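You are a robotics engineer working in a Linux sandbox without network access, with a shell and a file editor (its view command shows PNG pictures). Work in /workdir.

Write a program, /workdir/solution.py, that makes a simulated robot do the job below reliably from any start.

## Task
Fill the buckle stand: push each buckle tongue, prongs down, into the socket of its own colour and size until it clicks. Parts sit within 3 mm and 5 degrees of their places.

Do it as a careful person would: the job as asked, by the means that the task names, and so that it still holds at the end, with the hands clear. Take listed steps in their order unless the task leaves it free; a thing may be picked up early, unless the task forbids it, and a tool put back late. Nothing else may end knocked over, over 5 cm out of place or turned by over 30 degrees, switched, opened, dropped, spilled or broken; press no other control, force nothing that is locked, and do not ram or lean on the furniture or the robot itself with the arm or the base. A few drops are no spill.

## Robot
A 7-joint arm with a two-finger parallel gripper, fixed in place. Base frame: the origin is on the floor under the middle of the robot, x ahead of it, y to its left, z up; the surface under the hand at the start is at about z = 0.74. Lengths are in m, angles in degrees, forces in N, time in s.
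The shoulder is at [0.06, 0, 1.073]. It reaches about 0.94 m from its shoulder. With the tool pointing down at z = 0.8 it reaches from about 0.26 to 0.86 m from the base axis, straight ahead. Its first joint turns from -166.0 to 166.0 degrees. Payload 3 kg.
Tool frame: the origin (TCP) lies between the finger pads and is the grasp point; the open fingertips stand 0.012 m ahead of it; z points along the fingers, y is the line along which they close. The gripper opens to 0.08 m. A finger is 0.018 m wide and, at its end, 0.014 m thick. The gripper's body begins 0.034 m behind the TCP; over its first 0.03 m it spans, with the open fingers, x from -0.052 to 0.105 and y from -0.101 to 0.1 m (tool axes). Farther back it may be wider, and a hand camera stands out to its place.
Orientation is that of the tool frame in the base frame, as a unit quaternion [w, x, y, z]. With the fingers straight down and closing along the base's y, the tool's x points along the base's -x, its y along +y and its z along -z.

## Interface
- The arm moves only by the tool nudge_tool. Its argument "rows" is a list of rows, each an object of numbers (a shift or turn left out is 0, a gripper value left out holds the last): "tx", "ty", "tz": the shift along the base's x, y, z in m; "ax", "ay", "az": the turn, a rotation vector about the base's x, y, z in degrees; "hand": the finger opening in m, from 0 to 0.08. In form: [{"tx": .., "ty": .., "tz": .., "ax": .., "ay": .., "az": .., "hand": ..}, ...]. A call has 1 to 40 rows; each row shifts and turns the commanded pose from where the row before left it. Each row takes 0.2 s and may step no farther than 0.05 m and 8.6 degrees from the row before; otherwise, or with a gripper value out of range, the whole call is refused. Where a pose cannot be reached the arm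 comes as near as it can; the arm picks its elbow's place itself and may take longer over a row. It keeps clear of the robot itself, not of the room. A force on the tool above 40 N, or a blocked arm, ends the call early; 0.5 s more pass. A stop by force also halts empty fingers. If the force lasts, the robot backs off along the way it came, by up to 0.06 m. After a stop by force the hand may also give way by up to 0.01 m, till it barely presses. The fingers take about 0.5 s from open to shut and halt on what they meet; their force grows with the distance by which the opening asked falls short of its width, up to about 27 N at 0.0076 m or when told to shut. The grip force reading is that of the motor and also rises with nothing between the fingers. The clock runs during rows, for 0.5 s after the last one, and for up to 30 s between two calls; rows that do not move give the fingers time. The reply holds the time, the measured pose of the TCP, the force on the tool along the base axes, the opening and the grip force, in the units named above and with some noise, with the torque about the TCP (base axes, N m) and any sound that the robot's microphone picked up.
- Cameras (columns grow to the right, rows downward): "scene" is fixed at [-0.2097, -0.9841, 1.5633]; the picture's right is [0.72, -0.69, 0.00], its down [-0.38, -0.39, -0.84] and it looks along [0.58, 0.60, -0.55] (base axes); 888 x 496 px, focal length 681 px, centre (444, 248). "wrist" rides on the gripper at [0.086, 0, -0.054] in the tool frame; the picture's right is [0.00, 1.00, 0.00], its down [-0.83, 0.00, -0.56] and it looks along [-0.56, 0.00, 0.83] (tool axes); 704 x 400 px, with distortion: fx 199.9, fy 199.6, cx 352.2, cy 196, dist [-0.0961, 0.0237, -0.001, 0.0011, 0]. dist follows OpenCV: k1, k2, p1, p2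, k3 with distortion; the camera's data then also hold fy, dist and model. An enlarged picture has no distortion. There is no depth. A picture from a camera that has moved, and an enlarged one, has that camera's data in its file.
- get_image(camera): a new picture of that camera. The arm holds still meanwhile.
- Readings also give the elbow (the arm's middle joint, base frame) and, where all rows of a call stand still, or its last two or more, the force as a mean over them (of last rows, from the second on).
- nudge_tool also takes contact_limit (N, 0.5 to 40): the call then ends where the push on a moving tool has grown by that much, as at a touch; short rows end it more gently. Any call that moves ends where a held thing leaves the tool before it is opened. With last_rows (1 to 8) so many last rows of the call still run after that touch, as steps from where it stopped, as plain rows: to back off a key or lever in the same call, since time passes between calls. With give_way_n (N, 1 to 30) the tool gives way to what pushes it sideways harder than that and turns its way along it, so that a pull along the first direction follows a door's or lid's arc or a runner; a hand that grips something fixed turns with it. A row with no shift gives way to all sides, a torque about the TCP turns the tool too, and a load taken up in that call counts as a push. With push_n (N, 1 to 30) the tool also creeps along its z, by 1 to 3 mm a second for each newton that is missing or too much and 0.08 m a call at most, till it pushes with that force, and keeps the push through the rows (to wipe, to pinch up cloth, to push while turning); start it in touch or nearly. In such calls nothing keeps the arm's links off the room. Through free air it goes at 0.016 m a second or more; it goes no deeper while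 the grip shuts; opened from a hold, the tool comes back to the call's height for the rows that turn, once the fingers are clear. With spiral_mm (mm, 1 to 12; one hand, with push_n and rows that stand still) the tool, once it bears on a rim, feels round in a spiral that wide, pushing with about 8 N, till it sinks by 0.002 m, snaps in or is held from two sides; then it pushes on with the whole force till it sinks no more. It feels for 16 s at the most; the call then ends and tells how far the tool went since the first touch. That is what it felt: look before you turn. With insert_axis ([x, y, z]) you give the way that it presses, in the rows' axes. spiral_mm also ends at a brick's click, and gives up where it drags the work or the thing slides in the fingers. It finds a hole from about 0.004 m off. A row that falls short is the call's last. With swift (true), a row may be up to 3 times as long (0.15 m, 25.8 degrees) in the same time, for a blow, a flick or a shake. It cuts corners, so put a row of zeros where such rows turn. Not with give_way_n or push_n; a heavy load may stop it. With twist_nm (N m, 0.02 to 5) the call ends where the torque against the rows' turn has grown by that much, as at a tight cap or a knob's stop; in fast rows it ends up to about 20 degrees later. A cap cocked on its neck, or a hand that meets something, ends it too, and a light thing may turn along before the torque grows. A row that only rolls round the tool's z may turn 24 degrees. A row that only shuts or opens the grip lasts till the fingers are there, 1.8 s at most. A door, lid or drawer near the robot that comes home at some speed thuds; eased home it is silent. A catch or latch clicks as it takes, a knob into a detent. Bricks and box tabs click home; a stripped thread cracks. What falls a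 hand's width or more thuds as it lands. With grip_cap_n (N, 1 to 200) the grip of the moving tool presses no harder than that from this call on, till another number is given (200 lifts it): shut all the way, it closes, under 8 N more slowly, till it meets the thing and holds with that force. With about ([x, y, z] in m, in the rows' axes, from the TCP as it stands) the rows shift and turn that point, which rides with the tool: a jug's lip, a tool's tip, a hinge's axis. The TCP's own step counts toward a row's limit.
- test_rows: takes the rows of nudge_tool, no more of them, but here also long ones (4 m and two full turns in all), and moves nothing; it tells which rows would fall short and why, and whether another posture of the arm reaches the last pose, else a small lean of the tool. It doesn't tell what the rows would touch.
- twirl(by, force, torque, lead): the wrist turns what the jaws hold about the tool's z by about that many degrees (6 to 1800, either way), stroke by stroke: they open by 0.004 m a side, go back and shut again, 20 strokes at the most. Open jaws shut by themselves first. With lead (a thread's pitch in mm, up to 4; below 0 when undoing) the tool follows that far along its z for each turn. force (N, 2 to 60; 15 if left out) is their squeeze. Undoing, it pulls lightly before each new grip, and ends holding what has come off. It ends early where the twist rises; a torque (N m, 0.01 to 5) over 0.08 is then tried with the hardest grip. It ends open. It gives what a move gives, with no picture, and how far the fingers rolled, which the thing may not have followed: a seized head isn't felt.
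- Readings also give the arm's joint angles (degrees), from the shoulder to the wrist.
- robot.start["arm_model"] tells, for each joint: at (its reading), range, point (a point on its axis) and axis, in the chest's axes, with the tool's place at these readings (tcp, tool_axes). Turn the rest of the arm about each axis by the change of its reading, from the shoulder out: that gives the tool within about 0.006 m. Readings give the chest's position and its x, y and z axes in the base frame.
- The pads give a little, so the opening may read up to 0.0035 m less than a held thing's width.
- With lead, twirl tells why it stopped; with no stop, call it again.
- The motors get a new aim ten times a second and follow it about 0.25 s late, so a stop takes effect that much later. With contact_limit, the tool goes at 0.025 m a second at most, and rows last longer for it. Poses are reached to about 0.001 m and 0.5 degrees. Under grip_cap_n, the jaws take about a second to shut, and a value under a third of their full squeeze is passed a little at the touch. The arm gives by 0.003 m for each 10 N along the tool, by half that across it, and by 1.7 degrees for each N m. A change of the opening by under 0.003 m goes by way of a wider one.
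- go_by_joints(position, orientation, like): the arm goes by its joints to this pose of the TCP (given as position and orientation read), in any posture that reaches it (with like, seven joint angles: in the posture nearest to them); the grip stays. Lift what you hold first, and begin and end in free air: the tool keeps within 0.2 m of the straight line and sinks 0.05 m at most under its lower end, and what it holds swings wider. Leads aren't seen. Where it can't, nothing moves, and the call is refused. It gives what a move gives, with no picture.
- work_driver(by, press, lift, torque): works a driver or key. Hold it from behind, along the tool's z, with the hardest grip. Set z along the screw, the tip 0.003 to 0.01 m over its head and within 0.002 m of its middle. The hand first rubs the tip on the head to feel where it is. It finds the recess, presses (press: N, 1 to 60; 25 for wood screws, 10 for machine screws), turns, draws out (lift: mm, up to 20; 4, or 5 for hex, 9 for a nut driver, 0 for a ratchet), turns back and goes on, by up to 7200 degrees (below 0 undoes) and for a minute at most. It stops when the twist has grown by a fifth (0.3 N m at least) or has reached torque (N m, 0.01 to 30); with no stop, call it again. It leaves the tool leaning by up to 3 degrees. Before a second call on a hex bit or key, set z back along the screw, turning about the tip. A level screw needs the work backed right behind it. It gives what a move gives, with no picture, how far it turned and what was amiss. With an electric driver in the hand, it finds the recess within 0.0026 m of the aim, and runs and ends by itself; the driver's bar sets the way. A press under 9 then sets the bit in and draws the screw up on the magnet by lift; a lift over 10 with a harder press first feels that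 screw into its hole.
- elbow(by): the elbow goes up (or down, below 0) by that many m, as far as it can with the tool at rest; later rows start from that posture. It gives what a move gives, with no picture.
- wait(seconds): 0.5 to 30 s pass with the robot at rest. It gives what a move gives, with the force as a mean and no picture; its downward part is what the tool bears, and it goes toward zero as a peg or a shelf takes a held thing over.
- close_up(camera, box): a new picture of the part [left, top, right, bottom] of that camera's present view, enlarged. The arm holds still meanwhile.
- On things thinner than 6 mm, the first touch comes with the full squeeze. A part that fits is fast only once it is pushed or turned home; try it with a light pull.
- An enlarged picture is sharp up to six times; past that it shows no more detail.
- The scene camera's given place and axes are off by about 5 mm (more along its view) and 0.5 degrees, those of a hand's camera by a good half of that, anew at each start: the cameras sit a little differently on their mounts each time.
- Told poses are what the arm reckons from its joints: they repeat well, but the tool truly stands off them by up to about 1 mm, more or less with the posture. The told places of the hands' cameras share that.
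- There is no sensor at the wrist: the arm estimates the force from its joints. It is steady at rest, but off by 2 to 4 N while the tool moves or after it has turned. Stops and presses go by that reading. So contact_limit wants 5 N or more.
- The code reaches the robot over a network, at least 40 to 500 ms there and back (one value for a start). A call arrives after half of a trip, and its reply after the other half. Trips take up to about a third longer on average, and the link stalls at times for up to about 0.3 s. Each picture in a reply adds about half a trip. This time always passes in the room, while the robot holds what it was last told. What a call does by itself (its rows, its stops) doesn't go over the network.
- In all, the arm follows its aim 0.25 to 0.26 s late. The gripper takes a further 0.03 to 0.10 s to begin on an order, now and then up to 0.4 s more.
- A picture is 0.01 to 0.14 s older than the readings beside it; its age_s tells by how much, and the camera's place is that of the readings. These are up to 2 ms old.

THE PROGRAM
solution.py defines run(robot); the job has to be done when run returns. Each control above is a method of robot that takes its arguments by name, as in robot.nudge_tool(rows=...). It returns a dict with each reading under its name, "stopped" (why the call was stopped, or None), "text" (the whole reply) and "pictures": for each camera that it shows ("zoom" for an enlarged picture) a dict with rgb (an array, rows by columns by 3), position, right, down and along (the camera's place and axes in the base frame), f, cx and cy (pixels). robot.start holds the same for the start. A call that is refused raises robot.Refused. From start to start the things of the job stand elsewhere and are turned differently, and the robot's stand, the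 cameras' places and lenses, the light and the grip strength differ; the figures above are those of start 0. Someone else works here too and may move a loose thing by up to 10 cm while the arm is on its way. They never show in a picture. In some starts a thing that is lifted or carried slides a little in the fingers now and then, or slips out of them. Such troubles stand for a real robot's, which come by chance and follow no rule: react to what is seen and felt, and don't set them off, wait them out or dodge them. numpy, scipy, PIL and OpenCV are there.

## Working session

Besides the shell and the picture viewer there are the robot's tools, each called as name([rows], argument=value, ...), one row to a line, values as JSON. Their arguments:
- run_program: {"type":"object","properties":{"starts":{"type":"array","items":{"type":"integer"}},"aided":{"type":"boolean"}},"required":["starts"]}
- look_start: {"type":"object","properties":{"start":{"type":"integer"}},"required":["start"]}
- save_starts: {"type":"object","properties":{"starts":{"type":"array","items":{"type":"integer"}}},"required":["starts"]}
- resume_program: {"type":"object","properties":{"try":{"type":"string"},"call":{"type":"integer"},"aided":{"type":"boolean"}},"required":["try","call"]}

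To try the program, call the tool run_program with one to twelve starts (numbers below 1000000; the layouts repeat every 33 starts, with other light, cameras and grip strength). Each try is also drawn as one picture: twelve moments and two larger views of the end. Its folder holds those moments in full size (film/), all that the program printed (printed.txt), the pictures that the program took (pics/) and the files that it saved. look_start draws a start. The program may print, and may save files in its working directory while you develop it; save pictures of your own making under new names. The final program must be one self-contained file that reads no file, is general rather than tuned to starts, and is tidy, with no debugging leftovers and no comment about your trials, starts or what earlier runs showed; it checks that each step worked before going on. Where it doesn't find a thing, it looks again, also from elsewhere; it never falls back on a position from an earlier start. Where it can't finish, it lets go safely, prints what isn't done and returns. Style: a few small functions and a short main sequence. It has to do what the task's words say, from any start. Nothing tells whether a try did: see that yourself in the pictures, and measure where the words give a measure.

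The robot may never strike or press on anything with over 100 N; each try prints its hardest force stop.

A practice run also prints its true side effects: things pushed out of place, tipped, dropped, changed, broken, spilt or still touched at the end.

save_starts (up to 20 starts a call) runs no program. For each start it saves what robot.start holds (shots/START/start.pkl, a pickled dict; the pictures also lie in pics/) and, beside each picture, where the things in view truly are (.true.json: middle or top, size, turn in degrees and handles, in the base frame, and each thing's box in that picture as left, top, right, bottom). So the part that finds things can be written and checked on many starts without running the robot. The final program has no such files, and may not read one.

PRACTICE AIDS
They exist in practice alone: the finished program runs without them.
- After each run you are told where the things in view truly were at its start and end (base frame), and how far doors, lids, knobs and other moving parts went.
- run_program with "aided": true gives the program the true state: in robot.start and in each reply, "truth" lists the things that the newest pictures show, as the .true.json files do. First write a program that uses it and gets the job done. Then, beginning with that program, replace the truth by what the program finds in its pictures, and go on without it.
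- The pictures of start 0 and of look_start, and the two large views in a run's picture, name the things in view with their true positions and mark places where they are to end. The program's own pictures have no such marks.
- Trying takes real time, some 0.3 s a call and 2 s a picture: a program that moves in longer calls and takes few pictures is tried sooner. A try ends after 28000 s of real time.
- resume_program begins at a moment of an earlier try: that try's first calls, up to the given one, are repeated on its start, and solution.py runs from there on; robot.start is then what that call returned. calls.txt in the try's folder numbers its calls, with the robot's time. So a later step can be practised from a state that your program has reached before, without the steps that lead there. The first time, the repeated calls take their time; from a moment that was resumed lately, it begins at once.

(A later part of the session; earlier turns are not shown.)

```bash
cd /workdir; ls; wc -l src/*; cat dev/build.sh; cat src/a_core.py
```

```text
dev
pics
runs
shots
solution.py
src
start0
  291 src/a_core.py
   98 src/b_find.py
   86 src/c_arm.py
  139 src/d_plan.py
   90 src/e_robot.py
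  269 src/f_job.py
  973 total
cd /workdir; cat src/[a-z]_*.py > solution.py; [ "$1" = final ] || cat dev/hook.py >> solution.py; python -m py_compile solution.py && rm -rf __pycache__; wc -l solution.py
"""Fill the buckle stand.

The tongues lie flat and have to go in prongs down.  Each is gripped across its body with the
hand leaning 45 degrees, so that a quarter turn sets it upright with the hand leaning clear of the
stand.  Tongue and socket are then measured in the same hand-camera pictures, by fitting their
outlines, and the tongue is pushed home.  Poses are 4 x 4 matrices; lengths are in metres.
"""
import contextlib
import itertools

import cv2
import numpy as np
from scipy.ndimage import gaussian_filter1d, map_coordinates
from scipy.optimize import least_squares
from scipy.spatial import ConvexHull
from scipy.spatial.transform import Rotation

MM = 0.001
TABLE = 0.74
LIFT = 0.05
PLAY = 0.018
LEANS = (45, 50, 38, 32, 0, 15, 25, -15, -25)
SKEWS = (0, 90, 15, -15, 75, -75, 30, -30, 60, -60, 45, -45)
PLAYS = ((9, 9), (5, 5), (5, 21), (21, 5))
UP = np.array([0.0, 0.0, 1.0])
inv, norm = np.linalg.inv, np.linalg.norm


class Trouble(Exception):
    """A step did not work."""


# ---------------------------------------------------------------- geometry

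def frame(place=(0, 0, 0), turn=(0, 0, 0)):
    """The pose at a place, turned by a rotation vector in degrees."""
    pose = np.eye(4)
    pose[:3, :3] = cv2.Rodrigues(np.radians(np.array(turn, float)))[0]
    pose[:3, 3] = place
    return pose


def pose_from(place, axes):
    pose = frame(place)
    pose[:3, :3] = Rotation.from_matrix(np.transpose(axes)).as_matrix()
    return pose


def apply(pose, points):
    return np.asarray(points) @ pose[:3, :3].T + pose[:3, 3]


def placed(pose, spheres):
    return np.c_[apply(pose, spheres[:, :3]), spheres[:, 3]]


def raised(pose, height):
    return frame(UP * height) @ pose


def turn_between(a, b):
    """The rotation vector, in base axes and degrees, that takes pose a to pose b."""
    return Rotation.from_matrix(b[:3, :3] @ a[:3, :3].T).as_rotvec(degrees=True)


def near(a, b, distance, angle):
    return norm((a - b)[:3, 3]) < distance and norm(turn_between(a, b)) < angle


def level(pose, height=TABLE):
    """The pose without its tilt, at this height."""
    return frame((*pose[:2, 3], height), UP * np.degrees(np.arctan2(pose[1, 0], pose[0, 0])))


def box(x, y, z):
    """The corners of a box with limits in mm."""
    return np.array(list(itertools.product(x, y, z))) * MM


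def slab(outline, half):
    """The corners of a plate with an (x, z) outline and a half thickness in mm."""
    return np.array([(x, y, z) for x, z in outline for y in (-half, half)]) * MM


class Shape:
    """Convex solids (colour, corners), with points along the edges of the traced ones.

    A face seen at a glancing angle, with a sine under the gloss, mirrors its surroundings and counts as not seen.
    """

    def __init__(self, traced, plain=(), spacing=MM, gloss=0):
        self.solids, self.gloss = list(traced) + list(plain), gloss
        self.corners = np.vstack([corners for _, corners in self.solids])
        hulls = [ConvexHull(corners) for _, corners in self.solids]
        self.faces = [np.unique(hull.equations.round(7), axis=0) for hull in hulls]
        rows = []
        for index, hull in enumerate(hulls[:len(traced)]):
            for face, slot in np.ndindex(hull.neighbors.shape):
                other = hull.neighbors[face, slot]
                one, two = hull.equations[[face, other], :3]
                if other > face and one @ two < 0.9999:
                    a, b = hull.points[np.delete(hull.simplices[face], slot)]
                    count = int(norm(b - a) / spacing)
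                    rows += [[index, *(a + (b - a) * (k + 0.5) / count), *(b - a), *one, *two]
                             for k in range(count)]
        rows = np.array(rows)
        self.owner = rows[:, 0].astype(int)
        self.points, self.along, self.one, self.two = np.split(rows[:, 1:], 4, axis=1)
        self.colours = np.array([colour for colour, _ in self.solids])[self.owner]

    def outline(self, eye):
        """The edge points where a colour ends as seen from the eye, and their outward directions."""
        rays = self.points - eye
        one, two = (-(rays * n).sum(1) / norm(rays, axis=1) for n in (self.one, self.two))
        ids = np.flatnonzero((np.maximum(one, two) > 1.3 * self.gloss) & (np.minimum(one, two) < self.gloss))
        front = np.where((one > two)[ids, None], self.one[ids], self.two[ids])
        back = (self.one + self.two)[ids] - front
        back -= front * (back * front).sum(1)[:, None]
        out = np.cross(rays[ids], self.along[ids])
        out *= (np.sign((out * back).sum(1)) / norm(out, axis=1))[:, None]
        rays, seen = rays[ids] + out * 0.6 * MM, np.ones(len(ids), bool)
        for index, faces in enumerate(self.faces):
            slope = rays @ faces[:, :3].T + 1e-12
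            hit = -(faces[:, :3] @ eye + faces[:, 3]) / slope
            enter = np.where(slope < 0, hit, -np.inf).max(1)
            crossed = (enter < np.where(slope > 0, hit, np.inf).min(1)) & (self.owner[ids] != index)
            seen &= ~(crossed & ((enter < 1.002) | (self.colours[ids] == self.solids[index][0])))
        return ids[seen], out[seen]


# ---------------------------------------------------------------- the parts

class Buckle:
    """One buckle size.  Tongue axes: x across, y through, z from the shoulder away from the prongs."""

    def __init__(self, colour, width, slot):
        k, h = (width - 40) / 18, width / 2
        self.colour, self.width = colour, width * MM
        half, body, prong, barb = 6.25 + 0.93 * k, 24.2 + 2.4 * k, 30 + 8.4 * k, 12.95 + 3.5 * k
        rim, wall = 72.7 + 9.4 * k, 6.7 + 1.15 * k
        self.thick, self.body, self.prong = (13.5 + 2 * k) * MM, body * MM, prong * MM
        self.mouth, self.middle = np.array([slot, 0, rim]) * MM, UP * (body - prong) / 2 * MM
        guide = [(2.56 + 0.8 * k, 1), (2.56 + 0.8 * k, -23.15 - 6.6 * k), (1.17 + 0.4 * k, -25.85 - 7.2 * k)]
        stem = [(h - 2.72, 1), (h - 5.6, 1), (h - 5.26, -barb - 1), (h - 2.72, -barb - 1)]
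        head = [(h - 5.26, -barb), (h - 0.46, -14.25 - 3.9 * k), (h - 0.58, -19.55 - 5.35 * k),
                (h - 3.38, -26 - 7.3 * k), (h - 5.95, -prong), (h - 8.95 - 1.3 * k, -prong),
                (h - 8.2 - 1.1 * k, -17.85 - 4.7 * k)]
        side = [box((h - 3.9, h), (-half, half), (0, body)), slab(stem, 3.95 + 0.8 * k), slab(head, 3.95 + 0.8 * k)]
        solids = [box((-h, h), (-half, half), (0, 6.1)), box((-h, h), (-half, half), (body - 4.2, body)),
                  box((2 - h, h - 2), (-5.7, 5.7), (11.35 + 1.2 * k, 15.6 + k)),
                  slab(guide + [(-x, z) for x, z in guide], 4.2 + k)] + side + [s * (-1, 1, 1) for s in side]
        solids = [(colour, s * (1 - 0.55 / width)) for s in solids]  # rounded edges make the outline a little smaller
        self.tongue = Shape(solids, spacing=0.8 * MM, gloss=0.25)
        across, through, waist = (slot - h + 0.3, slot + h - 0.3), (-wall, wall), h - 4 - 0.6 * k
        self.socket = [(colour, box(across, through, z)) for z in ((60.4 + 5.9 * k, rim), (38.2, 43))]
        self.waist = (colour, box((slot - waist, slot + waist), through, (24, rim - 10)))

    def column(self, filled):
        """The corners of a box around the socket, and around its tongue once that is in."""
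        half, top = self.width / 2 / MM, (self.mouth[2] + self.body * filled) / MM
        return box((-half, half), (-8, 8), (0, top)) + self.mouth * (1, 0, 0)


BUCKLES = [Buckle('orange', 28, -132.5), Buckle('green', 33, -80), Buckle('red', 40, -21.5),
           Buckle('blue', 46, 43.5), Buckle('black', 58, 117.5)]
RESTS = [frame(turn=turn) for turn in ((90, 0, 0), (0, 90, 0), (0, 0, 0), (180, 0, 0))]
BASE = box((-164.2, 164.2), (-39.4, 39.4), (3, 24))
LEAFLET = np.array([(x, y, z) for y, z in ((0, 2), (147, 265), (193, 0)) for x in (-210, 210)]) * MM
WALL = box((-2000, 2000), (195, 500), (-700, 1500))
TABLE_TOP = box((-2000, 2000), (-2000, 2000), (-100, 0))
ICONS = [('orange', -50.5, 212), ('green', 50.5, 212), ('red', 151.5, 212), ('blue', -151.5, 79),
         ('orange', -15, 265), ('green', 86, 265), ('red', 187, 265), ('blue', -116, 133)]


def stand_shape(filled=(), base=True):
    seated = [(b.colour, box((-b.width / 2 / MM, b.width / 2 / MM), (-7, 7), (0, b.body / MM)) + b.mouth)
              for b in filled]
    return Shape([s for b in BUCKLES for s in b.socket] + [('black', BASE)] * base,
                 [b.waist for b in BUCKLES] + seated + [('black', BASE)] * (not base), spacing=1.5 * MM)


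# ---------------------------------------------------------------- pictures

TINTS = {'orange': (1, 0, -1), 'green': (-0.6, 1, -0.4), 'red': (1, -0.8, -0.2), 'blue': (-0.8, -0.2, 1)}
HUES = {'orange': (22, 10, 0.5), 'green': (126, 25, 0.3), 'red': (1, 11, 0.45), 'blue': (222, 15, 0.4)}


class View:
    """A picture without distortion, white-balanced, with its camera's pose."""

    def __init__(self, picture, correction=np.eye(4)):
        self.picture = picture
        self.pose = pose_from(picture['position'], [picture[axis] for axis in ('right', 'down', 'along')]) @ correction
        self.focal, self.centre = picture['f'], np.array([picture['cx'], picture['cy']])
        rgb = cv2.GaussianBlur(picture['rgb'].astype('f4'), (0, 0), 0.8)
        some = rgb[::4, ::4].reshape(-1, 3)
        paleness = 2 * some.min(1) - some.max(1)
        self.rgb = rgb * (0.6 / np.median(some[paleness >= np.percentile(paleness, 60)], axis=0).clip(1))
        self.light = self.rgb.mean(2)
        self.size = np.array(self.light.shape[::-1])
        self.maps = {}

    def strength(self, colour):
        """A map that is high on things of this colour, whatever their shading."""
        if colour not in self.maps:
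            self.maps[colour] = (0.5 * (self.rgb @ np.float32(TINTS[colour])) / (self.light + 0.12)
                                 if colour in TINTS else -0.35 * np.log(self.light + 0.06))
        return self.maps[colour]

    def mask(self, colour):
        """1 on the pixels of this colour, else 0."""
        hue, saturation, value = cv2.split(cv2.cvtColor(np.float32(self.rgb), cv2.COLOR_RGB2HSV))
        if colour not in HUES:
            return np.uint8((value < 0.24) & (saturation * value < 0.045))
        middle, spread, least = HUES[colour]
        return np.uint8((np.abs((hue - middle + 180) % 360 - 180) < spread) & (saturation > least)
                        & (saturation * value > 0.045))

    def patches(self, colour, height, hidden=()):
        """The place at this height, and the area, of each patch of a colour outside the hidden solids."""
        mask = cv2.morphologyEx(self.mask(colour), cv2.MORPH_CLOSE, np.ones((3, 3)))
        for corners in hidden:
            cv2.fillConvexPoly(mask, cv2.convexHull(np.int32(self.project(np.eye(4), corners))), 0)
        stats, centres = (part[1:] for part in cv2.connectedComponentsWithStats(mask)[2:])
        rays = np.c_[(centres + 0.5 - self.centre) / self.focal, np.ones(len(centres))] @ self.pose[:3, :3].T
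        depths = (height - self.pose[2, 3]) / np.minimum(rays[:, 2], -1e-3)
        return zip(self.pose[:3, 3] + rays * depths[:, None], stats[:, 4] * (depths / self.focal) ** 2)

    def sample(self, image, pose, points):
        return map_coordinates(image, self.project(pose, points).T[::-1] - 0.5, order=1, mode='nearest')

    def pixels(self, place, length):
        """How many pixels a length at this place takes up."""
        return max(3, length * self.focal / norm(place - self.pose[:3, 3]))

    def project(self, pose, points):
        seen = apply(inv(self.pose) @ pose, points)
        return seen[:, :2] / seen[:, 2:].clip(0.01) * self.focal + self.centre

    def edges(self, shape, pose, reach):
        """For the outline's points: ids, pixels, normals, and the offset and weight of the edge found."""
        ids, out = shape.outline((inv(pose) @ self.pose)[:3, 3])
        pixels = self.project(pose, shape.points[ids])
        inside = ((pixels > 3) & (pixels < self.size - 3)).all(1)
        ids, out, pixels = ids[inside], out[inside], pixels[inside]
        normals = (self.project(pose, shape.points[ids] + shape.along[ids] * 0.001) - pixels)[:, ::-1] * (1, -1)
        outward = self.project(pose, shape.points[ids] + out * 0.1 * MM) - pixels
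        normals *= (np.sign((normals * outward).sum(1)) / norm(normals, axis=1).clip(1e-9))[:, None]
        steps = np.arange(-reach - 2, reach + 2.1, 0.5)
        probes = pixels[:, None] + steps[:, None] * normals[:, None] - 0.5
        profile = np.zeros(probes.shape[:2])
        for colour in set(shape.colours[ids]):
            own = shape.colours[ids] == colour
            profile[own] = map_coordinates(self.strength(colour), [probes[own, :, 1], probes[own, :, 0]],
                                           order=1, mode='nearest')
        fall = -2 * gaussian_filter1d(profile, 1.5, axis=1, order=1)
        before, here, after = fall[:, :-2], fall[:, 1:-1], fall[:, 2:]
        merit = ((here >= before) & (here > after)) * here.clip(0, 0.08) * np.exp(-0.5 * (steps[1:-1] / reach) ** 2)
        best = np.arange(len(ids)), merit.argmax(1)
        bend = np.minimum(before - 2 * here + after, -1e-9)[best]
        offsets = steps[1:-1][best[1]] + 0.25 * ((before - after)[best] / bend).clip(-1, 1)
        weights = ((here[best] - 0.01) / 0.04).clip(0, 1) * (merit[best] > 0)
        return ids, pixels, normals, offsets, weights


def fit(view, shape, pose, free, reach=12):
    """Move the pose until the shape's outline lies on the picture's edges.

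    free gives, per own axis of the shape, how far it may plausibly shift (mm) and turn (degrees);
    reach is the first search range in pixels.  Returns the pose and the share of the outline matched.
    """
    units, moved = np.array(free) * [MM, MM, MM, 1, 1, 1], np.zeros(6)
    nudges = [frame(step[:3], step[3:]) for step in np.diag(units) * 1e-3]
    for span in np.repeat(np.geomspace(reach, 2.5, 4), 3):
        ids, pixels, normals, offsets, weights = view.edges(shape, pose, span)
        if weights.sum() < 15:
            return pose, 0.0
        slopes = np.array([((view.project(pose @ nudge, shape.points[ids]) - pixels) * normals).sum(1) * 1e3
                           for nudge in nudges] + [np.full(len(ids), 0.5)]).T
        trust = weights / (1 + (offsets / (0.3 * span)) ** 2) / span ** 2
        step = np.linalg.solve(slopes.T @ (slopes * trust[:, None]) + np.eye(7),
                               slopes.T @ (trust * offsets) - np.r_[moved, 0])[:6]
        moved += step
        pose = pose @ frame((step * units)[:3], (step * units)[3:])
    return pose, float(np.mean((weights > 0.2) & (np.abs(offsets) < 1.5)))


def best(fits):
    return max(fits, key=lambda fitted: fitted[1])
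```

```bash
cd /workdir; cat src/b_find.py src/c_arm.py
```

```text
def stand_guess(view):
    """A rough pose of the stand from its row of coloured sockets, or None."""
    coloured, best, best_score = BUCKLES[:4], None, 0.5
    masks = {b.colour: cv2.dilate(view.mask(b.colour), np.ones((3, 3))) for b in BUCKLES}
    marks = [(b.colour, box((-8, 0, 8), (0,), (-20, -12, -4)) + b.mouth) for b in BUCKLES]
    marks.append(('black', box(range(-150, 151, 30), (-30, 30), (20,))))
    spots = [(b, place) for b in coloured for place, area in view.patches(b.colour, TABLE + b.mouth[2] - 0.018)
             if 1e-4 < area < 5e-3]
    for (one, here), (two, there) in itertools.combinations(spots, 2):
        span, way = two.mouth[0] - one.mouth[0], (there - here)[:2]
        if span > 0 and abs(norm(way) - span) < 0.02:
            pose = frame((*(here + there)[:2] / 2, TABLE), UP * np.degrees(np.arctan2(way[1], way[0])))
            pose = pose @ frame((-(one.mouth[0] + two.mouth[0]) / 2, 0, 0))
            score = np.mean([view.sample(masks[colour], pose, points).mean() for colour, points in marks])
            if score > best_score:
                best, best_score = pose, score
    return best


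def leaflet_guess(view, front):
    """The pose of the leaflet's lower edge behind the stand, from its printed tongues, or None."""
    poses = np.array([front @ frame((x * MM, y * MM, 0), UP * turn) for x in range(-160, 161, 4)
                      for y in range(40, 161, 4) for turn in range(-25, 26)])
    matches = []
    for colour, across, up in ICONS:
        places = poses[:, :3] @ (across * MM, up * 0.488 * MM, (2 + up * 0.873) * MM, 1)
        matches.append(view.sample(cv2.GaussianBlur(view.strength(colour), (0, 0), 1.5), np.eye(4), places))
    scores = np.mean(np.sqrt(np.clip(matches, 0, 0.3)), axis=0)
    return poses[scores.argmax()] if scores.max() > 0.25 else None


def resting(buckle, rotation, place):
    """The tongue's pose with this rotation, on the table, its middle over the place."""
    pose = frame((*place[:2], 0)) @ rotation @ frame(-buckle.middle)
    return raised(pose, TABLE - apply(pose, buckle.tongue.corners)[:, 2].min())


def sharp(image):
    """The image without its soft shading."""
    return image - 0.9 * cv2.GaussianBlur(image, (0, 0), 3)


def silhouette_matches(view, buckle, place, rest):
    """Poses near the place of a tongue that rests this way up, the likeliest first."""
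    cell, eye, matches = 1.25 * MM, view.pose[:3, 3], []
    grid = place + np.c_[np.mgrid[-60:60, -60:60].T.reshape(-1, 2), np.zeros(14400)] * cell
    plan = sharp(np.float32(view.sample(view.strength(buckle.colour), np.eye(4), grid).reshape(120, 120)))
    for turn in range(0, 360, 10):
        pose, shadow = resting(buckle, frame(turn=UP * turn) @ rest, place), np.zeros((80, 80), 'f4')
        for _, corners in buckle.tongue.solids:
            rays = apply(pose, corners) - eye
            cells = (eye + rays * (place[2] - eye[2]) / rays[:, 2:] - place)[:, :2] / cell + 40
            cv2.fillConvexPoly(shadow, cv2.convexHull(np.int32(cells.round())), 1)
        _, likeness, _, (x, y) = cv2.minMaxLoc(cv2.matchTemplate(plan, sharp(shadow), cv2.TM_CCOEFF_NORMED))
        matches.append((likeness, frame(((x - 20) * cell, (y - 20) * cell, 0)) @ pose))
    return [pose for _, pose in sorted(matches, key=lambda match: -match[0])]


def tongue_guess(view, buckle, place):
    """The pose of a tongue that rests near the place, and the share of its outline that is matched."""
    fits, reach = [], view.pixels(place, 3 * MM)
    for rest, count, credit in zip(RESTS, (6, 3, 2, 2), (1, 0.8, 0.8, 0.8)):
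        upright = np.abs(rest[2, :3])
        free = np.r_[4 - 2.5 * upright, 0.3 + 6 * upright]
        guesses = silhouette_matches(view, buckle, place, rest)[:count]
        pose, _ = best(fit(view, buckle.tongue, guess, free, reach) for guess in guesses)
        pose, score = best(fit(view, buckle.tongue, pose @ frame(UP * z), free, reach) for z in (0, 0.004, -0.004))
        fits.append((pose, score * credit))
        if score * credit > 0.65:
            break
    return best(fits)


def stand_fit(view, guesses, filled=()):
    """The stand's pose, fitted from the best of some rough ones, and the share of its outline that is matched."""
    shape, fits = stand_shape(filled), [(None, 0)]
    for pose in [guess for guess in guesses if guess is not None]:
        for reach in (0.015, 0.006, 0.003):
            pose, score = fit(view, shape, pose, (10, 10, 4, 0.3, 0.3, 2), view.pixels(pose[:3, 3], reach))
        fits.append((pose, score))
    return best(fits)


def camera_offset(sightings):
    """How the camera sits off its given pose, and the stand's pose, from (camera, stand) pose pairs."""

    def poses(x):
        return frame(x[:3] * 3 * MM, x[3:6] * 0.3), level(sightings[0][1]) @ frame((x[6] * MM, x[7] * MM, 0), UP * x[8])

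    def errors(x):
        offset, stand = poses(x)
        misses = [inv(stand) @ camera @ offset @ inv(camera) @ seen for camera, seen in sightings]
        return np.concatenate([x[:6]] + [np.r_[miss[:3, 3] / (0.5 * MM), turn_between(np.eye(4), miss) / (0.6, 0.2, 0.2)]
                                         for miss in misses])

    return poses(least_squares(errors, np.zeros(9), loss='soft_l1').x)


# ---------------------------------------------------------------- the arm

FOREARM = np.array([(0, 10, 60), (0, 75, 58), (70, 80, 42), (140, 60, 45), (210, 15, 62), (290, 0, 65)]) * MM


def hand_spheres(gap):
    """Spheres (x, y, z, radius) in tool axes that cover the fingers, the hand and its camera."""
    finger = min(gap, 0.08) / 2 / MM
    spheres = [(93, 0, -64, 20), (55, 0, -80, 12), (0, 0, -130, 46), (0, 0, -180, 55), (0, 0, -220, 52)]
    for side in (-1, 1):
        spheres += [(0, side * (finger + 7), 1, 10), (0, side * (finger + 17), -22, 12), (-45, side * 11, -53, 9),
                    (0, side * 76, -112, 27), (0, side * 89, -47, 13)]
        spheres += [(0, side * min(y, 102 - r), z, r) for y in (12, 36, 58, 79) for z, r in ((-56, 23), (-82, 27))]
    return np.array(spheres) * MM


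def fingertips(gap):
    """The corners, in tool axes, of boxes around the two dark fingertips."""
    return [box((-12, 12), (side * (gap / 2 / MM - 2), side * (gap / 2 / MM + 17)), (-14, 14)) for side in (-1, 1)]


class Kinematics:
    """Forward and inverse kinematics from the robot's own arm model, for rows of joint angles in degrees."""

    def __init__(self, start):
        model, chest = start['arm_model'], pose_from(start['chest position'], start['chest axes'])
        self.at, (self.low, self.high) = np.array(model['at']), np.transpose(model['range']) + [[6], [-6]]
        self.low[2:4], self.high[2], self.high[5] = (-80, 36), 80, 130  # elbow up and bent, hand off the forearm
        self.points, self.axes = apply(chest, model['point']), np.array(model['axis']) @ chest[:3, :3].T
        self.axes /= norm(self.axes, axis=1)[:, None]
        self.tool = chest @ pose_from(model['tcp'], model['tool_axes'])

    def forward(self, joints):
        """The tool's poses, and a point and the axis of each joint."""
        vectors = (self.axes * (joints - self.at)[..., None]).reshape(-1, 3)
        links = np.tile(np.eye(4), (len(joints), 7, 1, 1))
        links[..., :3, :3] = Rotation.from_rotvec(vectors, degrees=True).as_matrix().reshape(-1, 7, 3, 3)
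        links[..., :3, 3:] = (np.eye(3) - links[..., :3, :3]) @ self.points[..., None]
        for index in range(1, 7):
            links[:, index] = links[:, index - 1] @ links[:, index]
        points, axes = ((links[..., :3, :3] @ v[..., None])[..., 0] for v in (self.points, self.axes))
        return links[:, 6] @ self.tool, points + links[..., :3, 3], axes

    def spheres(self, joints, hand):
        """For each posture, spheres (x, y, z, radius) that cover the hand and the forearm."""
        return np.array([np.vstack([placed(pose, hand), [*points[3], 0.11],
                                    np.c_[points[5] + FOREARM[:, :2] @ [-axes[4], axes[5]], FOREARM[:, 2]]])
                         for pose, points, axes in zip(*self.forward(joints))])

    def strain(self, joints):
        """For each joint, a measure that grows toward its limits."""
        return np.exp((joints - self.high) / 15) + np.exp((self.low - joints) / 15)

    def solve(self, goals, joints, stiffness=0.3, easing=0):
        """Postures near the given ones for these poses, and which are reached.  Stiffness 0: their places only."""
        for count in range(easing + 15):
            poses, points, axes = self.forward(joints)
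            turns = Rotation.from_matrix(goals[..., :3, :3] @ poses[:, :3, :3].mT).as_rotvec()
            error = np.c_[goals[..., :3, 3] - poses[:, :3, 3], stiffness * turns][..., None]
            slopes = np.dstack([np.cross(axes, poses[:, None, :3, 3] - points), stiffness * axes]).mT
            ease = (self.strain(joints - 1) - self.strain(joints + 1))[..., None] * 2 * (count < easing)
            for _ in range(2):
                damped = slopes @ slopes.mT + 3e-4 * np.eye(6)
                step = np.degrees(ease + slopes.mT @ np.linalg.solve(damped, error - slopes @ ease))[..., 0]
                slopes = slopes * ~(((joints <= self.low) & (step < 0)) | ((joints >= self.high) & (step > 0)))[:, None]
            step *= 20 / np.abs(step).max(1, keepdims=True).clip(20)
            joints = (joints + step).clip(self.low, self.high)
        return joints, norm(error[..., 0], axis=1) < MM

    def postures(self, *goals):
        """The different postures at the last of these poses from which the arm can pass through them all."""
        heading = np.degrees(np.arctan2(*(goals[0][:3, 3] - self.points[0])[1::-1]))
        joints = np.array([(heading, 45, 0, 95, forearm, 20, roll) for forearm in (0, 70, -70, 135, -135)
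                           for roll in (70, 0, -90, -170)])
        joints, good = self.solve(goals[0], joints, easing=35)
        for goal in goals[1:]:
            before = joints
            joints, reached = self.solve(goal, joints)
            good &= reached & (np.abs(joints - before).max(1) < 35)
        found = []
        for posture in sorted(joints[good], key=lambda posture: self.strain(posture).sum()):
            if all(np.abs(posture - other).max() > 25 for other in found):
                found.append(posture)
        return found
```

```bash
cd /workdir; cat src/d_plan.py src/e_robot.py
```

```text
# ---------------------------------------------------------------- planning

class Room:
    """Where things are, and how far the arm is from them."""

    def __init__(self, stand, leaflet):
        self.stand, self.leaflet, self.loose, self.filled, self.seen_table = stand, leaflet, {}, [], []

    def fixtures(self):
        return [(self.leaflet, LEAFLET), (self.stand, BASE)] + [(self.stand, b.column(b in self.filled)) for b in BUCKLES]

    def clearance(self, skip=None, sunk=0):
        """A function that gives the least distance of spheres from the table, the wall and all things but one."""
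        solids = self.fixtures() + [(self.leaflet, WALL), (frame(UP * (TABLE - sunk)), TABLE_TOP)]
        solids += [(pose, b.tongue.corners) for b, pose in self.loose.items() if b is not skip]
        around = np.array([d for d in itertools.product((-1, 0, 1), repeat=3) if any(d)] + [(0, -263, 147)])
        normals = np.array([around / norm(around, axis=1)[:, None] @ pose[:3, :3].T for pose, _ in solids])
        extents = np.array([(apply(*solid) @ n.T).max(0) for solid, n in zip(solids, normals)])
        return lambda spheres: ((np.tensordot(spheres[..., :3], normals, (-1, -1)) - extents).max(-1).min(-1)
                                - spheres[..., 3]).min(-1)

    def on_table(self, place):
        x, y, _ = apply(inv(self.leaflet), place)
        return abs(x) < 0.7 and -0.4 < y < 0.22

    def exposure(self, places):
        """How far places lie beyond the known table top, or too near the stand or leaflet to put a thing down."""
        outlines = [apply(*solid) for solid in self.fixtures()[:2]]
        beyond = [(np.c_[places[:, :2], np.ones(len(places))] @ ConvexHull(outline[:, :2]).equations.T).max(1)
                  for outline in outlines + [np.vstack(outlines + self.seen_table)]]
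        return np.max([0.05 - beyond[0], 0.05 - beyond[1], beyond[2] - 0.01], axis=0).clip(0)

    def seat(self, buckle, held):
        """The tongue's pose in its socket, turned so that the hand that holds it is on the robot's side."""
        seat = self.stand @ frame(buckle.mouth)
        outward = (seat @ inv(held))[:2, 2] @ self.leaflet[:2, 1] > 0
        return seat if outward else seat @ frame(turn=UP * 180)


def suits_socket(held):
    """Whether a tongue held like this can go in with the hand leaning, its camera below and its fingers off the rim."""
    lean = np.degrees(np.arctan2(-held[2, 2], -held[0, 2]))
    return abs(held[1, 0]) > 0.99 and 27 < lean < 58 and apply(inv(held), (9 * MM, 0, 12 * MM))[2] > 1.5 * MM


def grasp(buckle, pose, skew, lean, play=PLAYS[0]):
    """The tool pose that grips a resting tongue, and the opening to come with.

    With no skew the fingers close on the sides of its body.  A positive lean lifts the camera.
    The play tells how many mm away from the tongue each finger comes down.
    """
    across = pose[:3, 0] if abs(pose[2, 0]) < 0.7 else pose[:3, 1]
    centre = apply(pose, UP * (buckle.body / 2 + 2 * MM) if abs(np.cos(np.radians(skew))) > 0.8 else buckle.middle)
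    tool = frame(centre, UP * (skew + np.degrees(np.arctan2(across[1], across[0])) + 90)) @ frame(turn=(180, 0, 0))
    points = apply(inv(tool) @ pose, buckle.tongue.points)
    between = points[np.abs(points[:, 0]) < 0.013, 1]
    fingers = between.min() - play[0] * MM, between.max() + play[1] * MM
    tool = tool @ frame((0, np.mean(fingers), 0), (0, lean, 0)) @ frame(UP * -0.008)
    lowest = apply(tool, box((-9, 9), (0,), (12,)))[:, 2].min()
    return raised(tool, max(0, TABLE + 1.5 * MM - lowest)), np.ptp(fingers)


def descent(tool, opening):
    """The hand's spheres as it comes straight down to a tool pose."""
    return np.vstack([placed(raised(tool, up), hand_spheres(opening)) for up in (0, LIFT / 2, LIFT)])


def approaches(model, clearance, tool, opening):
    """The postures above a tool pose from which the hand can come straight down to it."""
    if opening > 0.081 or clearance(descent(tool, opening)) < 0:
        return []
    return [joints for joints in model.postures(tool, raised(tool, LIFT))
            if clearance(model.spheres(model.solve(tool, joints[None])[0], hand_spheres(0)[:5])) > 0.006]


def socket_approaches(model, room, buckle, held):
    """The postures before the socket from which the held tongue can be put in."""
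    if not suits_socket(held):
        return []
    tool = room.seat(buckle, held) @ inv(held)
    hover = raised(tool, buckle.prong + 0.015)
    ways = (model.postures(tool, hover, frame(tool[:3, 2] * (-back, -back, 0)) @ hover) for back in (0.09, 0.04, 0))
    return next(filter(None, ways), [])


def plan_lay_down(model, room, buckle, held, opening, leans=(45, 50)):
    """A tool pose, and the postures above it, that lays the held tongue where it can be gripped with these leans."""
    clearance, roomy = room.clearance(buckle), room.clearance(buckle, sunk=0.1)
    spots = apply(room.leaflet, box(range(-420, 421, 30), range(-280, -99, 20), (0,)))
    spots = [spot for spot in spots[room.exposure(spots) == 0]
             if all(norm(spot - apply(pose, b.middle)) > 0.085 for b, pose in room.loose.items() if b is not buckle)]
    here, heading = room.loose[buckle][:3, 3], turn_between(np.eye(4), room.leaflet)[2]
    spots.sort(key=lambda spot: 0.3 * norm(spot - here) + abs(norm(spot[:2]) - 0.62))
    for spot, turn in itertools.product(spots[:60], (0, 30, -30, 60, -60, 90, -90)):
        flat = resting(buckle, frame(turn=UP * (heading + turn)) @ RESTS[0], spot)
        tool = min((flat @ frame(turn=UP * flip) @ inv(held) for flip in (0, 180)), key=lambda tool: tool[2, 2])
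        ways = [(tool, opening)] + [grasp(buckle, flat, 0, lean) for lean in leans]
        if all(roomy(descent(*way)) > 0.018 for way in ways) and all(approaches(model, clearance, *way) for way in ways):
            return tool, approaches(model, clearance, tool, opening)
    return None


def plan_pick(model, room, buckle):
    """The tool pose, opening and postures to pick the tongue up: for its socket, or else to lay it down better."""
    pose, clearance, roomy = room.loose[buckle], room.clearance(buckle), room.clearance(buckle, sunk=0.1)
    ways = []
    for skew, side, lean, play in itertools.product(SKEWS, (0, 180), LEANS, PLAYS):
        tool, opening = grasp(buckle, pose, skew + side, lean, play)
        cost = (SKEWS.index(skew) + 0.1 * LEANS.index(lean) + 3 * min(2, PLAYS.index(play))
                + 1000 * max(0, 0.013 - roomy(descent(tool, opening))))
        ways.append((cost - 6 * suits_socket(inv(tool) @ pose), tool, opening))
    for _, tool, opening in sorted(ways, key=lambda way: way[0]):
        postures, held = approaches(model, clearance, tool, opening), inv(tool) @ pose
        if postures and (socket_approaches(model, room, buckle, held) if suits_socket(held)
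                         else plan_lay_down(model, room, buckle, held, opening)):
            return tool, opening, postures
    raise Trouble('the hand cannot get at the tongue')


def route(model, room, start, goals, hand, carried=None):
    """The postures on the best clear way from the start to one of the goals.  It is low and over open table."""
    clearance, ways = room.clearance(skip=carried), []
    for goal, up, back in itertools.product(goals, (0, 0.04, 0.08, 0.14, 0.22), (0, 0.05, 0.1, 0.16)):
        ends = model.forward(np.array([start, goal]))[0]
        count = 2 + int(max(np.abs(goal - start).max() / 40, norm((ends[1] - ends[0])[:3, 3]) / 0.15))
        stops = frame(UP * up - room.leaflet[:3, 1] * back) @ np.linspace(*ends, count)
        cost = up + 0.3 * back + np.abs(goal - start).sum() / 1500 + 0.3 * model.strain(goal).sum()
        ways.append((cost + (10 * room.exposure(stops[:, :3, 3]).mean() if carried else 0), goal, stops))
    for _, goal, stops in sorted(ways, key=lambda way: way[0]):
        stops[:, :3, :3] = np.eye(3)
        path = np.vstack([start, model.solve(stops, np.linspace(start, goal, len(stops)), stiffness=0)[0], goal])
        path = path[np.r_[True, np.abs(np.diff(path, axis=0)).max(1) > 0.5]]
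        samples = np.vstack([start] + [np.linspace(a, b, 7)[1:] for a, b in zip(path, path[1:])])
        gaps, gone = clearance(model.spheres(samples, hand)), np.arange(len(samples)) * MM - 2 * MM
        if (gaps >= np.minimum(0.02, np.minimum(gaps[0] + gone, gaps[-1] + gone[::-1]))).all():
            return path[1:]
    raise Trouble('there is no clear way')


# ---------------------------------------------------------------- the robot

class Arm:
    """The robot's controls and cameras, its latest readings, the tongue that it holds and that one's pose in the hand."""

    def __init__(self, robot):
        self.robot, self.model, self.load, self.held = robot, Kinematics(robot.start), None, None
        self.latched = False
        self.note(robot.start)
        self.aim, self.offsets = self.pose, {'wrist': np.eye(4), 'scene': np.eye(4)}
        self.mount = inv(self.pose) @ View(robot.start['pictures']['wrist']).pose

    def note(self, reply):
        self.pose = frame(reply['position'])
        self.pose[:3, :3] = Rotation.from_quat(np.roll(reply['orientation'], -1)).as_matrix()
        self.joints, self.gap = np.array(reply['joint angles']), reply['finger_gap']
        self.force = np.array(reply['contact_force'])
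        self.listen(reply)

    def listen(self, reply):
        """A buckle snaps as its catch takes and pops as it lets go."""
        sound = reply['text'].partition('heard:')[2]
        self.latched = (self.latched or 'snap' in sound or 'click' in sound) and 'pop' not in sound

    def call(self, control, goal, **arguments):
        """Use a control that takes the tool to a goal, and check that what was held is still there."""
        reply = getattr(self.robot, control)(**arguments)
        self.note(reply)
        if reply['stopped']:
            way = (goal - self.aim)[:3, 3] + 1e-9
            on_line = frame(way * ((self.pose - goal)[:3, 3] @ way) / (way @ way)) @ goal
            goal = on_line if near(on_line, self.pose, 0.004, 2) else self.pose
        self.aim = goal
        if self.load and self.gap < 0.006:
            self.load = None
            raise Trouble('it has slipped out of the fingers')
        return reply['stopped']

    def move(self, goal, step=0.03, **limits):
        """Go straight to a tool pose.  Returns whether nothing stopped the move."""
        shift, turn = (goal - self.aim)[:3, 3], turn_between(self.aim, goal)
        count = int(np.clip(np.ceil(max(norm(shift) / step, norm(turn) / 6)), 1, 40))
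        row = dict(zip(('tx', 'ty', 'tz', 'ax', 'ay', 'az'), (np.r_[shift, turn] / count).tolist()))
        return not self.call('nudge_tool', goal, rows=[row] * count, **limits)

    def grip(self, opening):
        self.load = None
        self.call('nudge_tool', self.aim, rows=[{'hand': min(float(opening), 0.08)}])

    def swing(self, joints, halvings=2):
        """Go to a posture.  A step that is refused is halved, and at last made as a straight move."""
        goal = self.model.forward(joints[None])[0][0]
        turn = np.roll(Rotation.from_matrix(goal[:3, :3]).as_quat(), 1)
        try:
            if self.call('go_by_joints', goal, position=goal[:3, 3].tolist(), orientation=turn.tolist(),
                         like=joints.tolist()):
                raise Trouble('the arm was stopped on its way')
        except self.robot.Refused:
            if halvings:
                self.swing((self.joints + joints) / 2, halvings - 1)
                self.swing(joints, halvings - 1)
            else:
                self.move(goal)

    def travel(self, room, postures):
        """Go by a clear way to one of the postures."""
        hand = hand_spheres(self.gap)
        if self.load:
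            hand = np.vstack([hand, [*apply(self.held, self.load.middle), 0.035]])
        for joints in route(self.model, room, self.joints, postures, hand, self.load):
            self.swing(joints)

    def look(self, camera, points=None):
        """A view through a camera, enlarged around the points if there are any."""
        lens = self.robot.start['pictures'][camera]
        size = np.array(lens['rgb'].shape[1::-1])
        corners = np.r_[0, 0, size]
        if points is not None:
            eye = (self.pose @ self.mount if camera == 'wrist' else View(lens).pose) @ self.offsets[camera]
            matrix = np.array([[lens['f'], 0, lens['cx']], [0, lens.get('fy', lens['f']), lens['cy']], [0, 0, 1]])
            pixels = cv2.projectPoints(apply(inv(eye), points), np.zeros(3), np.zeros(3), matrix, lens.get('dist'))[0]
            corners = np.r_[(pixels.min(0)[0] - 12).clip(0, size - 40), (pixels.max(0)[0] + 12).clip(40, size)]
        reply = self.robot.close_up(camera=camera, box=corners.tolist())
        self.listen(reply)
        view = View(reply['pictures']['zoom'], self.offsets[camera])
        if camera == 'wrist':
            self.pose = view.pose @ inv(self.mount @ self.offsets[camera])
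        return view
```

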